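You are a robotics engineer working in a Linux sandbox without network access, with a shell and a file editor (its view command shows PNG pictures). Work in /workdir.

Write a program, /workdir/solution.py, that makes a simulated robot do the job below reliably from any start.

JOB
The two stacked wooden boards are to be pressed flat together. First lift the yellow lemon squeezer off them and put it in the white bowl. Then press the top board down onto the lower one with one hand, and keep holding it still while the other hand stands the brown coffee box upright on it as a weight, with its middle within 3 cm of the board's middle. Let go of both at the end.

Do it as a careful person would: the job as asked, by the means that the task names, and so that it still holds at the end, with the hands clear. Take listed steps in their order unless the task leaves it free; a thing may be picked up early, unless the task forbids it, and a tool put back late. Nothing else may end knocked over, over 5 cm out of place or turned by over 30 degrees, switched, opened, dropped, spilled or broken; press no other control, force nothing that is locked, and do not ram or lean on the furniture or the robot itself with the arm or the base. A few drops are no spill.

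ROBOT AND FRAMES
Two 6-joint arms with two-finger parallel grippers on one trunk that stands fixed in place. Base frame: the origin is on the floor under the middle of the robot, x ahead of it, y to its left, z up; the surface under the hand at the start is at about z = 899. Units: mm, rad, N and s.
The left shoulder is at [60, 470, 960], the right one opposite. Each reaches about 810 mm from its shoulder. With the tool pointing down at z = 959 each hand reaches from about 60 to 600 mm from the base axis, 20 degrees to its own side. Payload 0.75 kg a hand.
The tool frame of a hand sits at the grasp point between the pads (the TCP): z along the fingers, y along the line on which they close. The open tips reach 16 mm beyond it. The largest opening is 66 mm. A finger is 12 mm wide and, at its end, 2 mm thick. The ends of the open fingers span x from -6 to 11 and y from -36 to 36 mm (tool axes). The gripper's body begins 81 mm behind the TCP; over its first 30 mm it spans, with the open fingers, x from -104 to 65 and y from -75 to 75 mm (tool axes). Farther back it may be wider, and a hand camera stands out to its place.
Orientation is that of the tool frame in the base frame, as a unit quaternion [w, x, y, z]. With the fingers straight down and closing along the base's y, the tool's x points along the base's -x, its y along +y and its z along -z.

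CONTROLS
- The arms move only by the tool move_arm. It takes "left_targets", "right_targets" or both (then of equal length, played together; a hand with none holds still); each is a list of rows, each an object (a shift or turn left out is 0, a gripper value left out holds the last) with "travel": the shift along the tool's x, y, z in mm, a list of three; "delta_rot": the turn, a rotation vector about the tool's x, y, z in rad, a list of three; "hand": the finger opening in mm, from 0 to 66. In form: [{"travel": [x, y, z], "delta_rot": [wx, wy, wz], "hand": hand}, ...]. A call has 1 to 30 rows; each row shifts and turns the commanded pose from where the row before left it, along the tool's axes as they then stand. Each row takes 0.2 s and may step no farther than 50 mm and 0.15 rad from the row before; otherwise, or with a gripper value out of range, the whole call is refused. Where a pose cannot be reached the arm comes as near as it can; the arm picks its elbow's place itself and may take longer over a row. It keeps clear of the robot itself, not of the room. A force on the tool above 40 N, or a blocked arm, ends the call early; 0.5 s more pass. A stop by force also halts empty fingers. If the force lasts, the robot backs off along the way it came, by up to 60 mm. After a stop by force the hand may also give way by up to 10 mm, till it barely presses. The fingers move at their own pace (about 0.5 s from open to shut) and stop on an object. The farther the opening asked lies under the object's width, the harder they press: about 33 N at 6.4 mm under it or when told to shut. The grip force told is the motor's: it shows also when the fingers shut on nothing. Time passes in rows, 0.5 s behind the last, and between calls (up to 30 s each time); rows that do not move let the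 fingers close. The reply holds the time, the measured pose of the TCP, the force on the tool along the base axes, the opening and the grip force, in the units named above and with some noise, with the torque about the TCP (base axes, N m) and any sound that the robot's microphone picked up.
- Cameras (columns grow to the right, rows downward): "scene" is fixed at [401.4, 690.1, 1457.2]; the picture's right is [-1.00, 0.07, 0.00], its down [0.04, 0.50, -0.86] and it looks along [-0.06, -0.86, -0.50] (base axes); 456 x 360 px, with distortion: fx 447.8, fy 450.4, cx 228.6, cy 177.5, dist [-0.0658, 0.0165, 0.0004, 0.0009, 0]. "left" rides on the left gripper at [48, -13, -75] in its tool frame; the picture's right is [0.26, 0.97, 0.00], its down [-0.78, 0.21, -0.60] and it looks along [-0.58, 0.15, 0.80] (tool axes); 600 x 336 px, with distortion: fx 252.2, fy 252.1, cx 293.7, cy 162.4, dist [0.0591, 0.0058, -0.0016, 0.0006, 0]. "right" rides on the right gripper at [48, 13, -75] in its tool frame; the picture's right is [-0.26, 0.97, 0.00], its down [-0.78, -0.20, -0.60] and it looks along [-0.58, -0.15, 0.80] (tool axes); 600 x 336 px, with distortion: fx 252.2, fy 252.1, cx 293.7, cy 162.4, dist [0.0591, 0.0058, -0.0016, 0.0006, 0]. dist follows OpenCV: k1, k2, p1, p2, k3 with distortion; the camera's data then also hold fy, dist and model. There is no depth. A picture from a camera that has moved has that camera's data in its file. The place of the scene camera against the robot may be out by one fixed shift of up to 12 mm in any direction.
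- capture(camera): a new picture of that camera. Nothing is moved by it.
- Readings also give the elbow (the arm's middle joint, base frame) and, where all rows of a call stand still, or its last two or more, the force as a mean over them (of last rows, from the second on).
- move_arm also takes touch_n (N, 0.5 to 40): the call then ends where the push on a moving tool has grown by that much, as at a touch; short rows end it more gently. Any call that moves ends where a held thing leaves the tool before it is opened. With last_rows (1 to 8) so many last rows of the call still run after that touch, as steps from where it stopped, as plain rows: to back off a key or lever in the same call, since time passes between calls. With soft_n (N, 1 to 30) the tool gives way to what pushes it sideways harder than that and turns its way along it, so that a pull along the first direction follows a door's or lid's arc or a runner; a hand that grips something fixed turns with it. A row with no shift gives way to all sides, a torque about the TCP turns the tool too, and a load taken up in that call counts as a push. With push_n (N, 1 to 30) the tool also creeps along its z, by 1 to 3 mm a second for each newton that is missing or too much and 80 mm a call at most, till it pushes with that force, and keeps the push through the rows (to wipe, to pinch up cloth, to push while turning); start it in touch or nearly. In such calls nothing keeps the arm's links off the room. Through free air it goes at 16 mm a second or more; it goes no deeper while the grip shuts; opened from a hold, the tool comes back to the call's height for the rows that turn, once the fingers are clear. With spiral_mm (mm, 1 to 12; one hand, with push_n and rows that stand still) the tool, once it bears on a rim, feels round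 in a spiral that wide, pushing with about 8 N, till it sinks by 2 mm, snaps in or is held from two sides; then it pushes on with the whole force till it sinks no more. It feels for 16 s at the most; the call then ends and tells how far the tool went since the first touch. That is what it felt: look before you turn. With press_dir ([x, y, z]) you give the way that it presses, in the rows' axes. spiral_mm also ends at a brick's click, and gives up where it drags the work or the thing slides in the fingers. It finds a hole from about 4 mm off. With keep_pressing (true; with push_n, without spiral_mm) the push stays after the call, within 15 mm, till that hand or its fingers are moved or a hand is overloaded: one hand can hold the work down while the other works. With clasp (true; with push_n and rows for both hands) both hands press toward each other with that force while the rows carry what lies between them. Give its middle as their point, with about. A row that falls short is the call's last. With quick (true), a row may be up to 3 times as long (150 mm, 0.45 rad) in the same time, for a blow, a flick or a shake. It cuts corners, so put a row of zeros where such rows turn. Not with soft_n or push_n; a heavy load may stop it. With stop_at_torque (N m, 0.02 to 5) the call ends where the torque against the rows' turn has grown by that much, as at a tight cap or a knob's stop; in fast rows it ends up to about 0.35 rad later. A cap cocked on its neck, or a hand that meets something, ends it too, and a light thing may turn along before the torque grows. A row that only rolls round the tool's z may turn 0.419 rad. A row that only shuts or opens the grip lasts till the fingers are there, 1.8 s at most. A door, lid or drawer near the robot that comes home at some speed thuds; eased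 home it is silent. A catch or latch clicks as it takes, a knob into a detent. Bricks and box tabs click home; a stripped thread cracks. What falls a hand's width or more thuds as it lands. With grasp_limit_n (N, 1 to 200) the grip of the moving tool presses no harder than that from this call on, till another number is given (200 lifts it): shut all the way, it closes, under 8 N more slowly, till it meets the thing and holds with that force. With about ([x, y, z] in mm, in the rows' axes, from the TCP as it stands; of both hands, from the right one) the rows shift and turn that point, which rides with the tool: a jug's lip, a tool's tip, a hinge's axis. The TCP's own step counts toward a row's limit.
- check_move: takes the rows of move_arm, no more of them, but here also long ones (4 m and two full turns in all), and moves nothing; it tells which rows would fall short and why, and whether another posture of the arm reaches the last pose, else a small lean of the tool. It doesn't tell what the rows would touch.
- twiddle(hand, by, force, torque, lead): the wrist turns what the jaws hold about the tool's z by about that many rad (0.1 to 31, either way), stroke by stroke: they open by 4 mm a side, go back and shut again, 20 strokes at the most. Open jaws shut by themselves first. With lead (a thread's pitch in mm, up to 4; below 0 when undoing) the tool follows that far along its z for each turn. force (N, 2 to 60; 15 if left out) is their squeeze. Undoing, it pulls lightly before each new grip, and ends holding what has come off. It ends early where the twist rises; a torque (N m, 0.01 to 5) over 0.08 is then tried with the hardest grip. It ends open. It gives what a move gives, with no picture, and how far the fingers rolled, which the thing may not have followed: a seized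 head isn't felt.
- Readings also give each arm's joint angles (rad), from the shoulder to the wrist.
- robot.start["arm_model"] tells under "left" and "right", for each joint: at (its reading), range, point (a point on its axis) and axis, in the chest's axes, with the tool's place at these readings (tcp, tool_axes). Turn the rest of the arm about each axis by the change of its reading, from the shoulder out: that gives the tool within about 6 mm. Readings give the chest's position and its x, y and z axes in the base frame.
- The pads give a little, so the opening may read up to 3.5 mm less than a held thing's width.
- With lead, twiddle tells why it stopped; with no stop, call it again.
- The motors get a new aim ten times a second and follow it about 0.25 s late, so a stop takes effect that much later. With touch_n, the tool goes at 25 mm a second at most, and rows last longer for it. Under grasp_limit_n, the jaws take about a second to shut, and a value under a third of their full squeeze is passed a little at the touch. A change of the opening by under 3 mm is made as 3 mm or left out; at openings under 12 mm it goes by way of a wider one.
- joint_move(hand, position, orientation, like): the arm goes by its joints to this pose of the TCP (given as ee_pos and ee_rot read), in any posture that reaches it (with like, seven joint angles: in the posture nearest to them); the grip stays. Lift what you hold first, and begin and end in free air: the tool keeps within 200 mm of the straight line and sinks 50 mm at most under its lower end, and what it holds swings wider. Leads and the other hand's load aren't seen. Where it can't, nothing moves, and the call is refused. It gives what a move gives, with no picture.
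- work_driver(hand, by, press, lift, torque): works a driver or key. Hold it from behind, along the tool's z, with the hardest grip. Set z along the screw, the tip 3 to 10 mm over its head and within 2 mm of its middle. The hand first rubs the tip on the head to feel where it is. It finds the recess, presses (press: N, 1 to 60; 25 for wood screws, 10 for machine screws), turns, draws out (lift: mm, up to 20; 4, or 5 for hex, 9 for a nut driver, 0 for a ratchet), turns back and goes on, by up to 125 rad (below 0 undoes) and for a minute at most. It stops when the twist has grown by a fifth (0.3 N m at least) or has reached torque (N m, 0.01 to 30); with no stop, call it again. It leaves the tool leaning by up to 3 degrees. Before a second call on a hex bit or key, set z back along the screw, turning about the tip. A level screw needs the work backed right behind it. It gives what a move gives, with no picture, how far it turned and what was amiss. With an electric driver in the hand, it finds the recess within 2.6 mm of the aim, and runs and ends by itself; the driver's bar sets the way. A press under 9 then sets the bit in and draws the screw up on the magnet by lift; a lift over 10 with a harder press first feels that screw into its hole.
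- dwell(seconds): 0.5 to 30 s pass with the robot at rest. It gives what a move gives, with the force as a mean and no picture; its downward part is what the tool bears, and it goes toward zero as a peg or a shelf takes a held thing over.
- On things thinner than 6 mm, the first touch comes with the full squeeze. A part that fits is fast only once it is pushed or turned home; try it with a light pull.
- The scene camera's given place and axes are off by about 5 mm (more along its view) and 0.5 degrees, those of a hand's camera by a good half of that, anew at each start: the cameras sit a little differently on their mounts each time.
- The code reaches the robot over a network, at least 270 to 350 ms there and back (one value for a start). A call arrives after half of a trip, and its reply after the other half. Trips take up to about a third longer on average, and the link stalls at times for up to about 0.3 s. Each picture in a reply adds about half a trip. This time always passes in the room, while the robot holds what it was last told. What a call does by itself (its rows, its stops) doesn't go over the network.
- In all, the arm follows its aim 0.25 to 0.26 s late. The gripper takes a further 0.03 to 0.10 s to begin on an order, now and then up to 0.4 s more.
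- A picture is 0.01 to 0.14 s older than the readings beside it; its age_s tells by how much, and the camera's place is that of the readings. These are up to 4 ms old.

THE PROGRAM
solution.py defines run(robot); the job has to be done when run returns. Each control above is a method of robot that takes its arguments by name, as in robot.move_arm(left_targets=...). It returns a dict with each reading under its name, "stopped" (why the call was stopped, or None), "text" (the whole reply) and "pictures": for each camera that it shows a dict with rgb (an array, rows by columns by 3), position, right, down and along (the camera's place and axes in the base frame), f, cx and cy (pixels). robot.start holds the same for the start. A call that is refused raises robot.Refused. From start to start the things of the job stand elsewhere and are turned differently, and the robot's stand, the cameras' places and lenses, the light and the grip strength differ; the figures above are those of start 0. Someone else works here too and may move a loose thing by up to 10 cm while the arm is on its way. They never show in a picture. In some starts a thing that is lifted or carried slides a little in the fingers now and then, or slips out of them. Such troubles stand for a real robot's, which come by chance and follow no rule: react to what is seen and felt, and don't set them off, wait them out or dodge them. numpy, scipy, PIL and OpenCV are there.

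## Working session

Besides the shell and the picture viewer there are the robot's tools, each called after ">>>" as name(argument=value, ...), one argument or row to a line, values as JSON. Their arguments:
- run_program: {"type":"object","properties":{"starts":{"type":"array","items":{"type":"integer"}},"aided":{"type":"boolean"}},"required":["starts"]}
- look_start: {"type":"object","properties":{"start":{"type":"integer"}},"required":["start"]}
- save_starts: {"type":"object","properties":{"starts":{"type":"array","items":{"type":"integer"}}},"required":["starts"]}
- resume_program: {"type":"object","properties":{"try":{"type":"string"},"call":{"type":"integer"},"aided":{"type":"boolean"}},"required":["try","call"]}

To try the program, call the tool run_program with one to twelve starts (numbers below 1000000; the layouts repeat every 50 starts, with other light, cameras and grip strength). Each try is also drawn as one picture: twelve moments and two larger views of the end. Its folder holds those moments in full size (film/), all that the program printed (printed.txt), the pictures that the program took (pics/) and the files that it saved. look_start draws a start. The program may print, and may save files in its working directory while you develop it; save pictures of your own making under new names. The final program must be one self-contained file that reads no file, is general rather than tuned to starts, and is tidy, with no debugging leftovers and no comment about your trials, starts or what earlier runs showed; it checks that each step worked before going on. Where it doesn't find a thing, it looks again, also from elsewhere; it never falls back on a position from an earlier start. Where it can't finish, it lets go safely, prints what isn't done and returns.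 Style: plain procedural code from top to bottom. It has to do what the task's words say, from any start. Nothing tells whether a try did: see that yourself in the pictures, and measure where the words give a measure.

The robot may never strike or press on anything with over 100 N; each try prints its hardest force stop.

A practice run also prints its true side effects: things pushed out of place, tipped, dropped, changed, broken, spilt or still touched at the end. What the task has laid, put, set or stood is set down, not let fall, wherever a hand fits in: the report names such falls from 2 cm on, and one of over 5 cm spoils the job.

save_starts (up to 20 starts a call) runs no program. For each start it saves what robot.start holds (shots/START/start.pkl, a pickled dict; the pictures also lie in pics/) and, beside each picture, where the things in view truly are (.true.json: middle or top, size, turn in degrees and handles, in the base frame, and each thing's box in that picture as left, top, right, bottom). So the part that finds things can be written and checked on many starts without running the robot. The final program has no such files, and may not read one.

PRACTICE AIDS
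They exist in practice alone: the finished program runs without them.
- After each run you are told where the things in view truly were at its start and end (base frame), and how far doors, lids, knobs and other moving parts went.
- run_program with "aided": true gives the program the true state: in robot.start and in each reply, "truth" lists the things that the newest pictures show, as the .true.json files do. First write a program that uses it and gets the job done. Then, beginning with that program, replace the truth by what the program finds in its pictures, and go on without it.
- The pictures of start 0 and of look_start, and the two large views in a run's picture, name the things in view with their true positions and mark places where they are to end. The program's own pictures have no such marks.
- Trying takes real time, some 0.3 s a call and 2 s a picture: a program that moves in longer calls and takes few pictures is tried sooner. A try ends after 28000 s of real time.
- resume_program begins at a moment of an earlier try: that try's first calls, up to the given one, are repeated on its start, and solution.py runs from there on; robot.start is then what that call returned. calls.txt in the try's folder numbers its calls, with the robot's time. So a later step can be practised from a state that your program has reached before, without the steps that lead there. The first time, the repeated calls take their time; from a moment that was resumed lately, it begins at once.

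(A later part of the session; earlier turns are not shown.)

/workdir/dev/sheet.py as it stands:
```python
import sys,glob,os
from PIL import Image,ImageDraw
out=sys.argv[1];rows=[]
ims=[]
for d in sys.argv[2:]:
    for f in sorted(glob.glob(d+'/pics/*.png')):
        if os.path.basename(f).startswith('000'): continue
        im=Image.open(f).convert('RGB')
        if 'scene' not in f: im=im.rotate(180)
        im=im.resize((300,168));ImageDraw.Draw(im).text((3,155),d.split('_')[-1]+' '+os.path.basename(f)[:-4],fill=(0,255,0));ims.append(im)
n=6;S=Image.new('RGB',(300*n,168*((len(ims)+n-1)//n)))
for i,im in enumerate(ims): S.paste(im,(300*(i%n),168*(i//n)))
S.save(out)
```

>>> run_program(
  starts=[32,33,34,35,36,37,38,39,40,41,42,43],
)

```text
start 32: the program ran to its end; ended at 206 s after 119 calls; force stops 1, the hardest at 40 N; side effects: none; picture: runs/033_start32/film.png
truly, at the start (base frame, mm): lemon squeezer middle [440.0, -100.0, 942.0], turned 90.0 degrees; cereal bowl middle [493.0, -285.0, 930.0], turned 171.0 degrees; wooden board middle [440.0, -100.0, 918.0], turned -180.0 degrees; ground coffee box middle [464.0, 116.0, 970.0], turned 90.0 degrees; wooden board middle [440.0, -100.0, 906.0], turned -180.0 degrees; bread roll middle [468.0, 230.0, 923.0]; kitchen timer dial middle [388.0, -430.0, 932.0], turned to 0.0 degrees (shut 0.0, open 327.0); kitchen timer middle [388.0, -430.0, 912.0], turned -90.0 degrees; egg middle [361.0, 410.0, 924.0], turned -121.0 degrees; red mug middle [650.0, -328.0, 946.0], turned -85.0 degrees; small egg tray middle [358.0, 430.0, 911.0], turned -90.0 degrees; cloth drawer middle [512.0, 55.0, 737.0], slid to -0.0 (shut 0.0, open 408.0)
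truly, at the end (base frame, mm): lemon squeezer middle [493.0, -285.0, 925.0], turned 65.0 degrees; cereal bowl middle [493.0, -285.0, 930.0], turned 171.0 degrees; wooden board middle [443.0, -97.0, 918.0], turned 180.0 degrees; ground coffee box middle [437.0, -104.0, 994.0], turned 125.0 degrees; wooden board middle [442.0, -98.0, 906.0], turned 180.0 degrees; bread roll middle [468.0, 230.0, 923.0]; kitchen timer dial middle [388.0, -430.0, 932.0], turned to 0.0 degrees (shut 0.0, open 327.0); kitchen timer middle [388.0, -430.0, 912.0], turned -90.0 degrees; egg middle [361.0, 410.0, 924.0], turned -121.0 degrees; dinner plate middle [688.0, 50.0, 912.0], turned -93.0 degrees; red mug middle [650.0, -328.0, 946.0], turned -85.0 degrees; small egg tray middle [358.0, 430.0, 911.0], turned -90.0 degrees; egg middle [362.0, 457.0, 924.0], turned -154.0 degrees; cloth drawer middle [512.0, 55.0, 737.0], slid to -0.0 (shut 0.0, open 408.0)
truly, parts that move: kitchen timer dial turns from 0 (shut) to 327 (open) degrees: 0 at the start, 0 to 0 on the way, 0 at the end; cloth drawer slides from 0 (shut) to 408 (open) mm: -0 at the start, -0 to -0 on the way, -0 at the end; mini oven temperature dial turns from 0 (shut) to 270 (open) degrees: 0 at the start, 0 to 0 on the way, 0 at the end; mini oven timer dial turns from 0 (shut) to 270 (open) degrees: -0 at the start, -0 to -0 on the way, -0 at the end; dishwasher start button slides from 0 (shut) to 2 (open) mm: -0 at the start, -0 to -0 on the way, -0 at the end; sandwich press plate turns from 0 (shut) to 100 (open) degrees: -0 at the start, -0 to -0 on the way, -0 at the end

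start 33: the program ran to its end; ended at 174 s after 99 calls; force stops 0; side effects: none; picture: runs/033_start33/film.png
truly, at the start (base frame, mm): lemon squeezer middle [490.0, 0.0, 942.0], turned 90.0 degrees; cereal bowl middle [571.0, -233.0, 930.0], turned -179.0 degrees; wooden board middle [490.0, 0.0, 918.0], turned 180.0 degrees; ground coffee box middle [359.0, 240.0, 970.0], turned 90.0 degrees; kitchen timer dial middle [438.0, -330.0, 932.0], turned to 0.0 degrees (shut 0.0, open 327.0); wooden board middle [490.0, 0.0, 906.0], turned 180.0 degrees; kitchen timer middle [438.0, -330.0, 912.0], turned -90.0 degrees; bread roll middle [518.0, 330.0, 923.0]
truly, at the end (base frame, mm): lemon squeezer middle [570.0, -234.0, 925.0], turned 63.0 degrees; cereal bowl middle [571.0, -233.0, 930.0], turned -179.0 degrees; wooden board middle [492.0, 1.0, 918.0], turned -180.0 degrees; ground coffee box middle [497.0, 5.0, 994.0], turned 107.0 degrees; wooden board middle [491.0, 0.0, 906.0], turned -180.0 degrees; bread roll middle [518.0, 330.0, 923.0]; kitchen timer dial middle [438.0, -330.0, 932.0], turned to 0.0 degrees (shut 0.0, open 327.0); kitchen timer middle [438.0, -330.0, 912.0], turned -90.0 degrees; dinner plate middle [738.0, 150.0, 912.0], turned -93.0 degrees; red mug middle [700.0, -229.0, 946.0], turned -85.0 degrees; cloth drawer middle [562.0, 155.0, 737.0], slid to -0.0 (shut 0.0, open 408.0)
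truly, parts that move: kitchen timer dial turns from 0 (shut) to 327 (open) degrees: 0 at the start, 0 to 0 on the way, 0 at the end; dishwasher start button slides from 0 (shut) to 2 (open) mm: -0 at the start, -0 to -0 on the way, -0 at the end; sandwich press plate turns from 0 (shut) to 100 (open) degrees: -0 at the start, -0 to -0 on the way, -0 at the end; mini oven timer dial turns from 0 (shut) to 270 (open) degrees: -0 at the start, -0 to -0 on the way, -0 at the end; cloth drawer slides from 0 (shut) to 408 (open) mm: -0 at the start, -0 to -0 on the way, -0 at the end

start 34: the program ran to its end; ended at 131 s after 73 calls; force stops 0; side effects: none; picture: runs/033_start34/film.png
truly, at the start (base frame, mm): lemon squeezer middle [490.0, -50.0, 942.0], turned 90.0 degrees; cereal bowl middle [510.0, -250.0, 930.0], turned 90.0 degrees; wooden board middle [490.0, -50.0, 918.0], turned 180.0 degrees; ground coffee box middle [531.0, 151.0, 970.0], turned 90.0 degrees; wooden board middle [490.0, -50.0, 906.0], turned 180.0 degrees; kitchen timer dial middle [438.0, -380.0, 932.0], turned to 0.0 degrees (shut 0.0, open 327.0); bread roll middle [518.0, 280.0, 923.0]; kitchen timer middle [438.0, -380.0, 912.0], turned -90.0 degrees; egg middle [411.0, 460.0, 924.0], turned -121.0 degrees
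truly, at the end (base frame, mm): lemon squeezer middle [510.0, -251.0, 925.0], turned 71.0 degrees; cereal bowl middle [510.0, -250.0, 930.0], turned 90.0 degrees; wooden board middle [491.0, -49.0, 918.0], turned -180.0 degrees; ground coffee box middle [490.0, -52.0, 994.0], turned 128.0 degrees; wooden board middle [491.0, -49.0, 906.0], turned -180.0 degrees; bread roll middle [518.0, 280.0, 923.0]; kitchen timer dial middle [438.0, -380.0, 932.0], turned to 0.0 degrees (shut 0.0, open 327.0); kitchen timer middle [438.0, -380.0, 912.0], turned -90.0 degrees; egg middle [411.0, 460.0, 924.0], turned -121.0 degrees; dinner plate middle [738.0, 100.0, 912.0], turned -93.0 degrees; red mug middle [700.0, -279.0, 946.0], turned -85.0 degrees; small egg tray middle [408.0, 480.0, 911.0], turned -90.0 degrees; cloth drawer middle [562.0, 105.0, 737.0], slid to -0.0 (shut 0.0, open 408.0); egg middle [412.0, 507.0, 924.0], turned -154.0 degrees
truly, parts that move: kitchen timer dial turns from 0 (shut) to 327 (open) degrees: 0 at the start, 0 to 0 on the way, 0 at the end; mini oven temperature dial turns from 0 (shut) to 270 (open) degrees: -0 at the start, -0 to -0 on the way, -0 at the end; mini oven timer dial turns from 0 (shut) to 270 (open) degrees: -0 at the start, -0 to -0 on the way, -0 at the end; dishwasher start button slides from 0 (shut) to 2 (open) mm: -0 at the start, -0 to -0 on the way, -0 at the end; sandwich press plate turns from 0 (shut) to 100 (open) degrees: -0 at the start, -0 to -0 on the way, -0 at the end; cloth drawer slides from 0 (shut) to 408 (open) mm: -0 at the start, -0 to -0 on the way, -0 at the end

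start 35: the program ran to its end; ended at 123 s after 70 calls; force stops 0; side effects: none; picture: runs/033_start35/film.png
truly, at the start (base frame, mm): lemon squeezer middle [440.0, -50.0, 942.0], turned 90.0 degrees; cereal bowl middle [460.0, -250.0, 930.0], turned 90.0 degrees; wooden board middle [440.0, -50.0, 918.0], turned -180.0 degrees; ground coffee box middle [463.0, 140.0, 970.0], turned 90.0 degrees; wooden board middle [440.0, -50.0, 906.0], turned -180.0 degrees; bread roll middle [468.0, 280.0, 923.0]; kitchen timer dial middle [388.0, -380.0, 932.0], turned to 0.0 degrees (shut 0.0, open 327.0); kitchen timer middle [388.0, -380.0, 912.0], turned -90.0 degrees; egg middle [361.0, 460.0, 924.0], turned -121.0 degrees; small egg tray middle [358.0, 480.0, 911.0], turned -90.0 degrees; red mug middle [650.0, -278.0, 946.0], turned -85.0 degrees
truly, at the end (base frame, mm): lemon squeezer middle [459.0, -250.0, 925.0], turned 73.0 degrees; cereal bowl middle [460.0, -250.0, 930.0], turned 90.0 degrees; wooden board middle [442.0, -48.0, 918.0], turned -180.0 degrees; ground coffee box middle [438.0, -55.0, 994.0], turned 107.0 degrees; wooden board middle [441.0, -49.0, 906.0], turned -180.0 degrees; bread roll middle [468.0, 280.0, 923.0]; kitchen timer dial middle [388.0, -380.0, 932.0], turned to 0.0 degrees (shut 0.0, open 327.0); kitchen timer middle [388.0, -380.0, 912.0], turned -90.0 degrees; dinner plate middle [688.0, 100.0, 912.0], turned -93.0 degrees; red mug middle [650.0, -278.0, 946.0], turned -85.0 degrees; egg middle [361.0, 460.0, 924.0], turned -121.0 degrees; cloth drawer middle [512.0, 105.0, 737.0], slid to -0.0 (shut 0.0, open 408.0); small egg tray middle [358.0, 480.0, 911.0], turned -90.0 degrees
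truly, parts that move: kitchen timer dial turns from 0 (shut) to 327 (open) degrees: 0 at the start, 0 to 0 on the way, 0 at the end; mini oven temperature dial turns from 0 (shut) to 270 (open) degrees: -0 at the start, -0 to -0 on the way, -0 at the end; dishwasher start button slides from 0 (shut) to 2 (open) mm: -0 at the start, -0 to -0 on the way, -0 at the end; sandwich press plate turns from 0 (shut) to 100 (open) degrees: -0 at the start, -0 to -0 on the way, -0 at the end; mini oven timer dial turns from 0 (shut) to 270 (open) degrees: -0 at the start, -0 to -0 on the way, -0 at the end; cloth drawer slides from 0 (shut) to 408 (open) mm: -0 at the start, -0 to -0 on the way, -0 at the end

start 36: the program ran to its end; ended at 122 s after 69 calls; force stops 0; side effects: none; picture: runs/033_start36/film.png
truly, at the start (base frame, mm): lemon squeezer middle [440.0, 0.0, 942.0], turned 90.0 degrees; cereal bowl middle [444.0, -177.0, 930.0], turned -170.0 degrees; wooden board middle [440.0, 0.0, 918.0], turned 180.0 degrees; ground coffee box middle [325.0, 161.0, 970.0], turned 90.0 degrees; wooden board middle [440.0, 0.0, 906.0], turned 180.0 degrees; kitchen timer dial middle [388.0, -330.0, 932.0], turned to 0.0 degrees (shut 0.0, open 327.0); kitchen timer middle [388.0, -330.0, 912.0], turned -90.0 degrees; bread roll middle [468.0, 330.0, 923.0]; red mug middle [650.0, -229.0, 946.0], turned -85.0 degrees; egg middle [361.0, 510.0, 924.0], turned -121.0 degrees
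truly, at the end (base frame, mm): lemon squeezer middle [443.0, -177.0, 925.0], turned 78.0 degrees; cereal bowl middle [444.0, -177.0, 930.0], turned -170.0 degrees; wooden board middle [441.0, 2.0, 918.0], turned -180.0 degrees; ground coffee box middle [443.0, -2.0, 994.0], turned 90.0 degrees; wooden board middle [441.0, 1.0, 906.0], turned -180.0 degrees; kitchen timer dial middle [388.0, -330.0, 932.0], turned to 0.0 degrees (shut 0.0, open 327.0); bread roll middle [468.0, 330.0, 923.0]; kitchen timer middle [388.0, -330.0, 912.0], turned -90.0 degrees; dinner plate middle [688.0, 150.0, 912.0], turned -93.0 degrees; red mug middle [650.0, -229.0, 946.0], turned -85.0 degrees
truly, parts that move: kitchen timer dial turns from 0 (shut) to 327 (open) degrees: 0 at the start, 0 to 0 on the way, 0 at the end; dishwasher start button slides from 0 (shut) to 2 (open) mm: -0 at the start, -0 to -0 on the way, -0 at the end; sandwich press plate turns from 0 (shut) to 100 (open) degrees: -0 at the start, -0 to -0 on the way, -0 at the end; cloth drawer slides from 0 (shut) to 408 (open) mm: -0 at the start, -0 to -0 on the way, -0 at the end

start 37: the program ran to its end; ended at 121 s after 66 calls; force stops 0; side effects: none; picture: runs/033_start37/film.png
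truly, at the start (base frame, mm): lemon squeezer middle [440.0, 0.0, 942.0], turned 90.0 degrees; cereal bowl middle [435.0, -181.0, 930.0], turned 84.0 degrees; wooden board middle [440.0, 0.0, 918.0], turned 180.0 degrees; ground coffee box middle [450.0, 207.0, 970.0], turned 90.0 degrees; wooden board middle [440.0, 0.0, 906.0], turned 180.0 degrees; kitchen timer dial middle [388.0, -330.0, 932.0], turned to 0.0 degrees (shut 0.0, open 327.0); kitchen timer middle [388.0, -330.0, 912.0], turned -90.0 degrees; bread roll middle [468.0, 330.0, 923.0]; red mug middle [650.0, -229.0, 946.0], turned -85.0 degrees
truly, at the end (base frame, mm): lemon squeezer middle [435.0, -182.0, 925.0], turned 75.0 degrees; cereal bowl middle [435.0, -181.0, 930.0], turned 84.0 degrees; wooden board middle [441.0, 1.0, 918.0], turned -180.0 degrees; ground coffee box middle [449.0, 1.0, 994.0], turned 91.0 degrees; wooden board middle [441.0, 1.0, 906.0], turned -180.0 degrees; kitchen timer dial middle [388.0, -330.0, 932.0], turned to 0.0 degrees (shut 0.0, open 327.0); kitchen timer middle [388.0, -330.0, 912.0], turned -90.0 degrees; dinner plate middle [688.0, 150.0, 912.0], turned -93.0 degrees; red mug middle [650.0, -229.0, 946.0], turned -85.0 degrees
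truly, parts that move: kitchen timer dial turns from 0 (shut) to 327 (open) degrees: 0 at the start, 0 to 0 on the way, 0 at the end; dishwasher start button slides from 0 (shut) to 2 (open) mm: -0 at the start, -0 to -0 on the way, -0 at the end; sandwich press plate turns from 0 (shut) to 100 (open) degrees: -0 at the start, -0 to -0 on the way, -0 at the end; cloth drawer slides from 0 (shut) to 408 (open) mm: -0 at the start, -0 to -0 on the way, -0 at the end

start 38: the program ran to its end; ended at 161 s after 90 calls; force stops 0; side effects: none; picture: runs/033_start38/film.png
truly, at the start (base frame, mm): lemon squeezer middle [440.0, -50.0, 942.0], turned 90.0 degrees; cereal bowl middle [372.0, -229.0, 930.0], turned 15.0 degrees; wooden board middle [440.0, -50.0, 918.0], turned 180.0 degrees; ground coffee box middle [446.0, 131.0, 970.0], turned 90.0 degrees; kitchen timer dial middle [388.0, -380.0, 932.0], turned to 0.0 degrees (shut 0.0, open 327.0); kitchen timer middle [388.0, -380.0, 912.0], turned -90.0 degrees; wooden board middle [440.0, -50.0, 906.0], turned 180.0 degrees; bread roll middle [468.0, 280.0, 923.0]; red mug middle [650.0, -279.0, 946.0], turned -85.0 degrees; egg middle [361.0, 460.0, 924.0], turned -121.0 degrees; small egg tray middle [358.0, 480.0, 911.0], turned -90.0 degrees
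truly, at the end (base frame, mm): lemon squeezer middle [370.0, -228.0, 925.0], turned 81.0 degrees; cereal bowl middle [371.0, -228.0, 930.0], turned 15.0 degrees; wooden board middle [441.0, -48.0, 918.0], turned 180.0 degrees; ground coffee box middle [440.0, -52.0, 994.0], turned 103.0 degrees; wooden board middle [440.0, -49.0, 906.0], turned 180.0 degrees; bread roll middle [468.0, 280.0, 923.0]; kitchen timer dial middle [388.0, -380.0, 932.0], turned to 0.0 degrees (shut 0.0, open 327.0); kitchen timer middle [388.0, -380.0, 912.0], turned -90.0 degrees; dinner plate middle [688.0, 100.0, 912.0], turned -93.0 degrees; egg middle [361.0, 460.0, 924.0], turned -121.0 degrees; red mug middle [650.0, -279.0, 946.0], turned -85.0 degrees; cloth drawer middle [512.0, 105.0, 737.0], slid to -0.0 (shut 0.0, open 408.0); small egg tray middle [358.0, 480.0, 911.0], turned -90.0 degrees
truly, parts that move: kitchen timer dial turns from 0 (shut) to 327 (open) degrees: 0 at the start, 0 to 0 on the way, 0 at the end; mini oven temperature dial turns from 0 (shut) to 270 (open) degrees: -0 at the start, -0 to -0 on the way, -0 at the end; mini oven timer dial turns from 0 (shut) to 270 (open) degrees: -0 at the start, -0 to -0 on the way, -0 at the end; dishwasher start button slides from 0 (shut) to 2 (open) mm: -0 at the start, -0 to -0 on the way, -0 at the end; cloth drawer slides from 0 (shut) to 408 (open) mm: -0 at the start, -0 to -0 on the way, -0 at the end; sandwich press plate turns from 0 (shut) to 100 (open) degrees: -0 at the start, -0 to -0 on the way, -0 at the end

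start 39: the program ran to its end; ended at 162 s after 95 calls; force stops 0; side effects: none; picture: runs/033_start39/film.png
truly, at the start (base frame, mm): lemon squeezer middle [440.0, -50.0, 942.0], turned 90.0 degrees; cereal bowl middle [503.0, -239.0, 930.0], turned 97.0 degrees; wooden board middle [440.0, -50.0, 918.0], turned -180.0 degrees; ground coffee box middle [334.0, 232.0, 970.0], turned 90.0 degrees; wooden board middle [440.0, -50.0, 906.0], turned -180.0 degrees; kitchen timer dial middle [388.0, -380.0, 932.0], turned to 0.0 degrees (shut 0.0, open 327.0); kitchen timer middle [388.0, -380.0, 912.0], turned -90.0 degrees; bread roll middle [468.0, 280.0, 923.0]; red mug middle [650.0, -278.0, 946.0], turned -85.0 degrees; egg middle [361.0, 460.0, 924.0], turned -121.0 degrees; cloth drawer middle [512.0, 105.0, 737.0], slid to -0.0 (shut 0.0, open 408.0)
truly, at the end (base frame, mm): lemon squeezer middle [503.0, -239.0, 925.0], turned 75.0 degrees; cereal bowl middle [503.0, -239.0, 930.0], turned 97.0 degrees; wooden board middle [440.0, -48.0, 918.0], turned -180.0 degrees; ground coffee box middle [441.0, -56.0, 994.0], turned 106.0 degrees; wooden board middle [440.0, -49.0, 906.0], turned -180.0 degrees; bread roll middle [468.0, 280.0, 923.0]; kitchen timer dial middle [388.0, -380.0, 932.0], turned to 0.0 degrees (shut 0.0, open 327.0); kitchen timer middle [388.0, -380.0, 912.0], turned -90.0 degrees; dinner plate middle [688.0, 100.0, 912.0], turned -93.0 degrees; red mug middle [650.0, -278.0, 946.0], turned -85.0 degrees; cloth drawer middle [512.0, 105.0, 737.0], slid to -0.0 (shut 0.0, open 408.0)
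truly, parts that move: kitchen timer dial turns from 0 (shut) to 327 (open) degrees: 0 at the start, 0 to 0 on the way, 0 at the end; cloth drawer slides from 0 (shut) to 408 (open) mm: -0 at the start, -0 to -0 on the way, -0 at the end; dishwasher start button slides from 0 (shut) to 2 (open) mm: -0 at the start, -0 to -0 on the way, -0 at the end; sandwich press plate turns from 0 (shut) to 100 (open) degrees: -0 at the start, -0 to -0 on the way, -0 at the end; mini oven timer dial turns from 0 (shut) to 270 (open) degrees: -0 at the start, -0 to -0 on the way, -0 at the end; dishwasher program dial turns from 0 (shut) to 240 (open) degrees: 0 at the start, 0 to 0 on the way, 0 at the end

start 40: the program ran to its end; ended at 72 s after 48 calls; force stops 0; side effects: lemon squeezer was dropped, not set down; lemon squeezer was let fall 6 cm into its place; picture: runs/033_start40/film.png
truly, at the start (base frame, mm): lemon squeezer middle [490.0, -50.0, 942.0], turned 90.0 degrees; cereal bowl middle [486.0, -249.0, 930.0], turned -88.0 degrees; wooden board middle [490.0, -50.0, 918.0], turned -180.0 degrees; ground coffee box middle [538.0, 160.0, 970.0], turned 90.0 degrees; wooden board middle [490.0, -50.0, 906.0], turned -180.0 degrees; bread roll middle [518.0, 280.0, 923.0]; kitchen timer dial middle [438.0, -380.0, 932.0], turned to 0.0 degrees (shut 0.0, open 327.0); kitchen timer middle [438.0, -380.0, 912.0], turned -90.0 degrees; egg middle [411.0, 460.0, 924.0], turned -121.0 degrees
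truly, at the end (base frame, mm): lemon squeezer middle [476.0, -165.0, 929.0], turned 75.0 degrees; cereal bowl middle [486.0, -249.0, 930.0], turned -88.0 degrees; wooden board middle [490.0, -50.0, 918.0], turned -180.0 degrees; ground coffee box middle [538.0, 160.0, 970.0], turned 90.0 degrees; kitchen timer dial middle [438.0, -380.0, 932.0], turned to 0.0 degrees (shut 0.0, open 327.0); kitchen timer middle [438.0, -380.0, 912.0], turned -90.0 degrees; wooden board middle [490.0, -50.0, 906.0], turned -180.0 degrees; egg middle [411.0, 460.0, 924.0], turned -121.0 degrees; small egg tray middle [408.0, 480.0, 911.0], turned -90.0 degrees; egg middle [412.0, 507.0, 924.0], turned -154.0 degrees; mini oven temperature dial middle [500.0, 569.0, 1092.0], turned to -0.0 degrees (shut 0.0, open 270.0); bread roll middle [518.0, 280.0, 923.0]; red mug middle [700.0, -278.0, 946.0], turned -85.0 degrees; mini oven timer dial middle [500.0, 569.0, 994.0], turned to -0.0 degrees (shut 0.0, open 270.0); dishwasher start button middle [340.0, 400.0, 771.0], slid to -0.0 (shut 0.0, open 2.0)
truly, parts that move: kitchen timer dial turns from 0 (shut) to 327 (open) degrees: 0 at the start, 0 to 0 on the way, 0 at the end; mini oven temperature dial turns from 0 (shut) to 270 (open) degrees: -0 at the start, -0 to -0 on the way, -0 at the end; mini oven timer dial turns from 0 (shut) to 270 (open) degrees: -0 at the start, -0 to -0 on the way, -0 at the end; dishwasher start button slides from 0 (shut) to 2 (open) mm: -0 at the start, -0 to -0 on the way, -0 at the end; sandwich press plate turns from 0 (shut) to 100 (open) degrees: -0 at the start, -0 to -0 on the way, -0 at the end; cloth drawer slides from 0 (shut) to 408 (open) mm: -0 at the start, -0 to -0 on the way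, -0 at the end
Not done: put the lemon squeezer in the bowl
Not done: press the top board down
Not done: stand the coffee box on the middle of the board

start 41: the program ran to its end; ended at 121 s after 67 calls; force stops 0; side effects: none; picture: runs/033_start41/film.png
truly, at the start (base frame, mm): lemon squeezer middle [440.0, -50.0, 942.0], turned 90.0 degrees; cereal bowl middle [460.0, -250.0, 930.0], turned 90.0 degrees; wooden board middle [440.0, -50.0, 918.0], turned -180.0 degrees; ground coffee box middle [360.0, 231.0, 970.0], turned 90.0 degrees; wooden board middle [440.0, -50.0, 906.0], turned -180.0 degrees; bread roll middle [468.0, 280.0, 923.0]; kitchen timer dial middle [388.0, -380.0, 932.0], turned to 0.0 degrees (shut 0.0, open 327.0); kitchen timer middle [388.0, -380.0, 912.0], turned -90.0 degrees; egg middle [361.0, 460.0, 924.0], turned -121.0 degrees; red mug middle [650.0, -278.0, 946.0], turned -85.0 degrees; cloth drawer middle [512.0, 105.0, 737.0], slid to -0.0 (shut 0.0, open 408.0)
truly, at the end (base frame, mm): lemon squeezer middle [459.0, -250.0, 925.0], turned 72.0 degrees; cereal bowl middle [460.0, -250.0, 930.0], turned 90.0 degrees; wooden board middle [442.0, -48.0, 918.0], turned -180.0 degrees; ground coffee box middle [440.0, -53.0, 994.0], turned 101.0 degrees; wooden board middle [441.0, -49.0, 906.0], turned -180.0 degrees; bread roll middle [468.0, 280.0, 923.0]; kitchen timer dial middle [388.0, -380.0, 932.0], turned to 0.0 degrees (shut 0.0, open 327.0); kitchen timer middle [388.0, -380.0, 912.0], turned -90.0 degrees; dinner plate middle [688.0, 100.0, 912.0], turned -93.0 degrees; red mug middle [650.0, -278.0, 946.0], turned -85.0 degrees; cloth drawer middle [512.0, 105.0, 737.0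], slid to -0.0 (shut 0.0, open 408.0)
truly, parts that move: kitchen timer dial turns from 0 (shut) to 327 (open) degrees: 0 at the start, 0 to 0 on the way, 0 at the end; cloth drawer slides from 0 (shut) to 408 (open) mm: -0 at the start, -0 to -0 on the way, -0 at the end; dishwasher start button slides from 0 (shut) to 2 (open) mm: -0 at the start, -0 to -0 on the way, -0 at the end; sandwich press plate turns from 0 (shut) to 100 (open) degrees: -0 at the start, -0 to -0 on the way, -0 at the end; mini oven timer dial turns from 0 (shut) to 270 (open) degrees: -0 at the start, -0 to -0 on the way, -0 at the end; dishwasher program dial turns from 0 (shut) to 240 (open) degrees: 0 at the start, 0 to 0 on the way, 0 at the end

start 42: the program ran to its end; ended at 144 s after 79 calls; force stops 0; side effects: none; picture: runs/033_start42/film.png
truly, at the start (base frame, mm): lemon squeezer middle [490.0, 0.0, 942.0], turned 90.0 degrees; cereal bowl middle [464.0, -173.0, 930.0], turned 7.0 degrees; wooden board middle [490.0, 0.0, 918.0], turned 180.0 degrees; ground coffee box middle [448.0, 205.0, 970.0], turned 90.0 degrees; kitchen timer dial middle [438.0, -330.0, 932.0], turned to 0.0 degrees (shut 0.0, open 327.0); wooden board middle [490.0, 0.0, 906.0], turned 180.0 degrees; kitchen timer middle [438.0, -330.0, 912.0], turned -90.0 degrees; bread roll middle [518.0, 330.0, 923.0]
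truly, at the end (base frame, mm): lemon squeezer middle [461.0, -174.0, 925.0], turned 82.0 degrees; cereal bowl middle [461.0, -173.0, 930.0], turned 7.0 degrees; wooden board middle [492.0, 1.0, 918.0], turned -180.0 degrees; ground coffee box middle [489.0, 0.0, 994.0], turned 108.0 degrees; wooden board middle [491.0, 0.0, 906.0], turned 180.0 degrees; kitchen timer dial middle [438.0, -330.0, 932.0], turned to 0.0 degrees (shut 0.0, open 327.0); kitchen timer middle [438.0, -330.0, 912.0], turned -90.0 degrees; dinner plate middle [738.0, 150.0, 912.0], turned -93.0 degrees; red mug middle [700.0, -229.0, 946.0], turned -85.0 degrees; cloth drawer middle [562.0, 155.0, 737.0], slid to -0.0 (shut 0.0, open 408.0)
truly, parts that move: kitchen timer dial turns from 0 (shut) to 327 (open) degrees: 0 at the start, 0 to 0 on the way, 0 at the end; dishwasher start button slides from 0 (shut) to 2 (open) mm: -0 at the start, -0 to -0 on the way, -0 at the end; mini oven timer dial turns from 0 (shut) to 270 (open) degrees: -0 at the start, -0 to -0 on the way, -0 at the end; cloth drawer slides from 0 (shut) to 408 (open) mm: -0 at the start, -0 to -0 on the way, -0 at the end; sandwich press plate turns from 0 (shut) to 100 (open) degrees: -0 at the start, -0 to -0 on the way, -0 at the end; mini oven temperature dial turns from 0 (shut) to 270 (open) degrees: -0 at the start, -0 to -0 on the way, -0 at the end

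start 43: the program ran to its end; ended at 122 s after 71 calls; force stops 0; side effects: none; picture: runs/033_start43/film.png
truly, at the start (base frame, mm): lemon squeezer middle [440.0, 0.0, 942.0], turned 90.0 degrees; cereal bowl middle [376.0, -183.0, 930.0], turned 178.0 degrees; wooden board middle [440.0, 0.0, 918.0], turned 180.0 degrees; ground coffee box middle [488.0, 225.0, 970.0], turned 90.0 degrees; wooden board middle [440.0, 0.0, 906.0], turned 180.0 degrees; bread roll middle [468.0, 330.0, 923.0]; kitchen timer dial middle [388.0, -330.0, 932.0], turned to 0.0 degrees (shut 0.0, open 327.0); kitchen timer middle [388.0, -330.0, 912.0], turned -90.0 degrees; egg middle [361.0, 510.0, 924.0], turned -121.0 degrees; small egg tray middle [358.0, 530.0, 911.0], turned -90.0 degrees; red mug middle [650.0, -229.0, 946.0], turned -85.0 degrees; dinner plate middle [688.0, 150.0, 912.0], turned -93.0 degrees; cloth drawer middle [512.0, 155.0, 737.0], slid to -0.0 (shut 0.0, open 408.0); egg middle [362.0, 557.0, 924.0], turned -154.0 degrees
truly, at the end (base frame, mm): lemon squeezer middle [374.0, -181.0, 925.0], turned 86.0 degrees; cereal bowl middle [374.0, -181.0, 930.0], turned -179.0 degrees; wooden board middle [442.0, 2.0, 918.0], turned -180.0 degrees; ground coffee box middle [439.0, -8.0, 994.0], turned 94.0 degrees; wooden board middle [441.0, 1.0, 906.0], turned 180.0 degrees; bread roll middle [468.0, 330.0, 923.0]; kitchen timer dial middle [388.0, -330.0, 932.0], turned to 0.0 degrees (shut 0.0, open 327.0); kitchen timer middle [388.0, -330.0, 912.0], turned -90.0 degrees; dinner plate middle [688.0, 150.0, 912.0], turned -93.0 degrees; red mug middle [650.0, -229.0, 946.0], turned -85.0 degrees
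truly, parts that move: kitchen timer dial turns from 0 (shut) to 327 (open) degrees: 0 at the start, 0 to 0 on the way, 0 at the end; cloth drawer slides from 0 (shut) to 408 (open) mm: -0 at the start, -0 to -0 on the way, -0 at the end; sandwich press plate turns from 0 (shut) to 100 (open) degrees: -0 at the start, -0 to -0 on the way, -0 at the end; mini oven timer dial turns from 0 (shut) to 270 (open) degrees: -0 at the start, -0 to -0 on the way, -0 at the end
```

```bash
cd /workdir && for d in runs/033_start*; do echo $d $(ls $d/pics/*.png | grep -v /000 | sed 's/.*_\(left\|right\|scene\).png/\1/' | cut -c1 | tr -d '\n'); done; python3 dev/sheet.py /tmp/s40.png runs/033_start40;  python3 dev/sheet.py /tmp/s32.png runs/033_start32; head -26 runs/033_start40/calls.txt | tr '\n' ';'
```

```text
runs/033_start32 rrrrrrrrrrrrllllllllllllllllll
runs/033_start33 rrrrrrrrrrrrrrrrllllllllll
runs/033_start34 rrrrrrrrllllllllll
runs/033_start35 rrrrrrrrlllllllllll
runs/033_start36 rrrrrrrrllllllllll
runs/033_start37 rrrrrrrrllllllllll
runs/033_start38 rrrrrrrrlllllllllllllll
runs/033_start39 rrrrrrrrrrrrrrrllllllllll
runs/033_start40 rrrrrrrsrsrsrsrsrsrsrsrs
runs/033_start41 rrrrrrrrllllllllll
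runs/033_start42 rrrrrrrrrrrllllllllll
runs/033_start43 rrrrrrrrlllllllllll
1 7.5 s move_arm;2 9.9 s move_arm;3 10.2 s capture;4 12.7 s move_arm;5 12.9 s capture;6 14.2 s move_arm;7 16.8 s move_arm;8 17.1 s capture;9 18.4 s move_arm;10 18.6 s capture;11 20.6 s move_arm;12 21.6 s move_arm;13 21.9 s capture;14 23.5 s move_arm;15 25.1 s move_arm;16 27.3 s move_arm;17 30.3 s move_arm;18 31.9 s move_arm;19 33.4 s move_arm;20 35.4 s move_arm;21 35.7 s capture;22 37.2 s move_arm;23 37.5 s capture;24 38.6 s capture;25 40.3 s move_arm;26 40.6 s capture;
```

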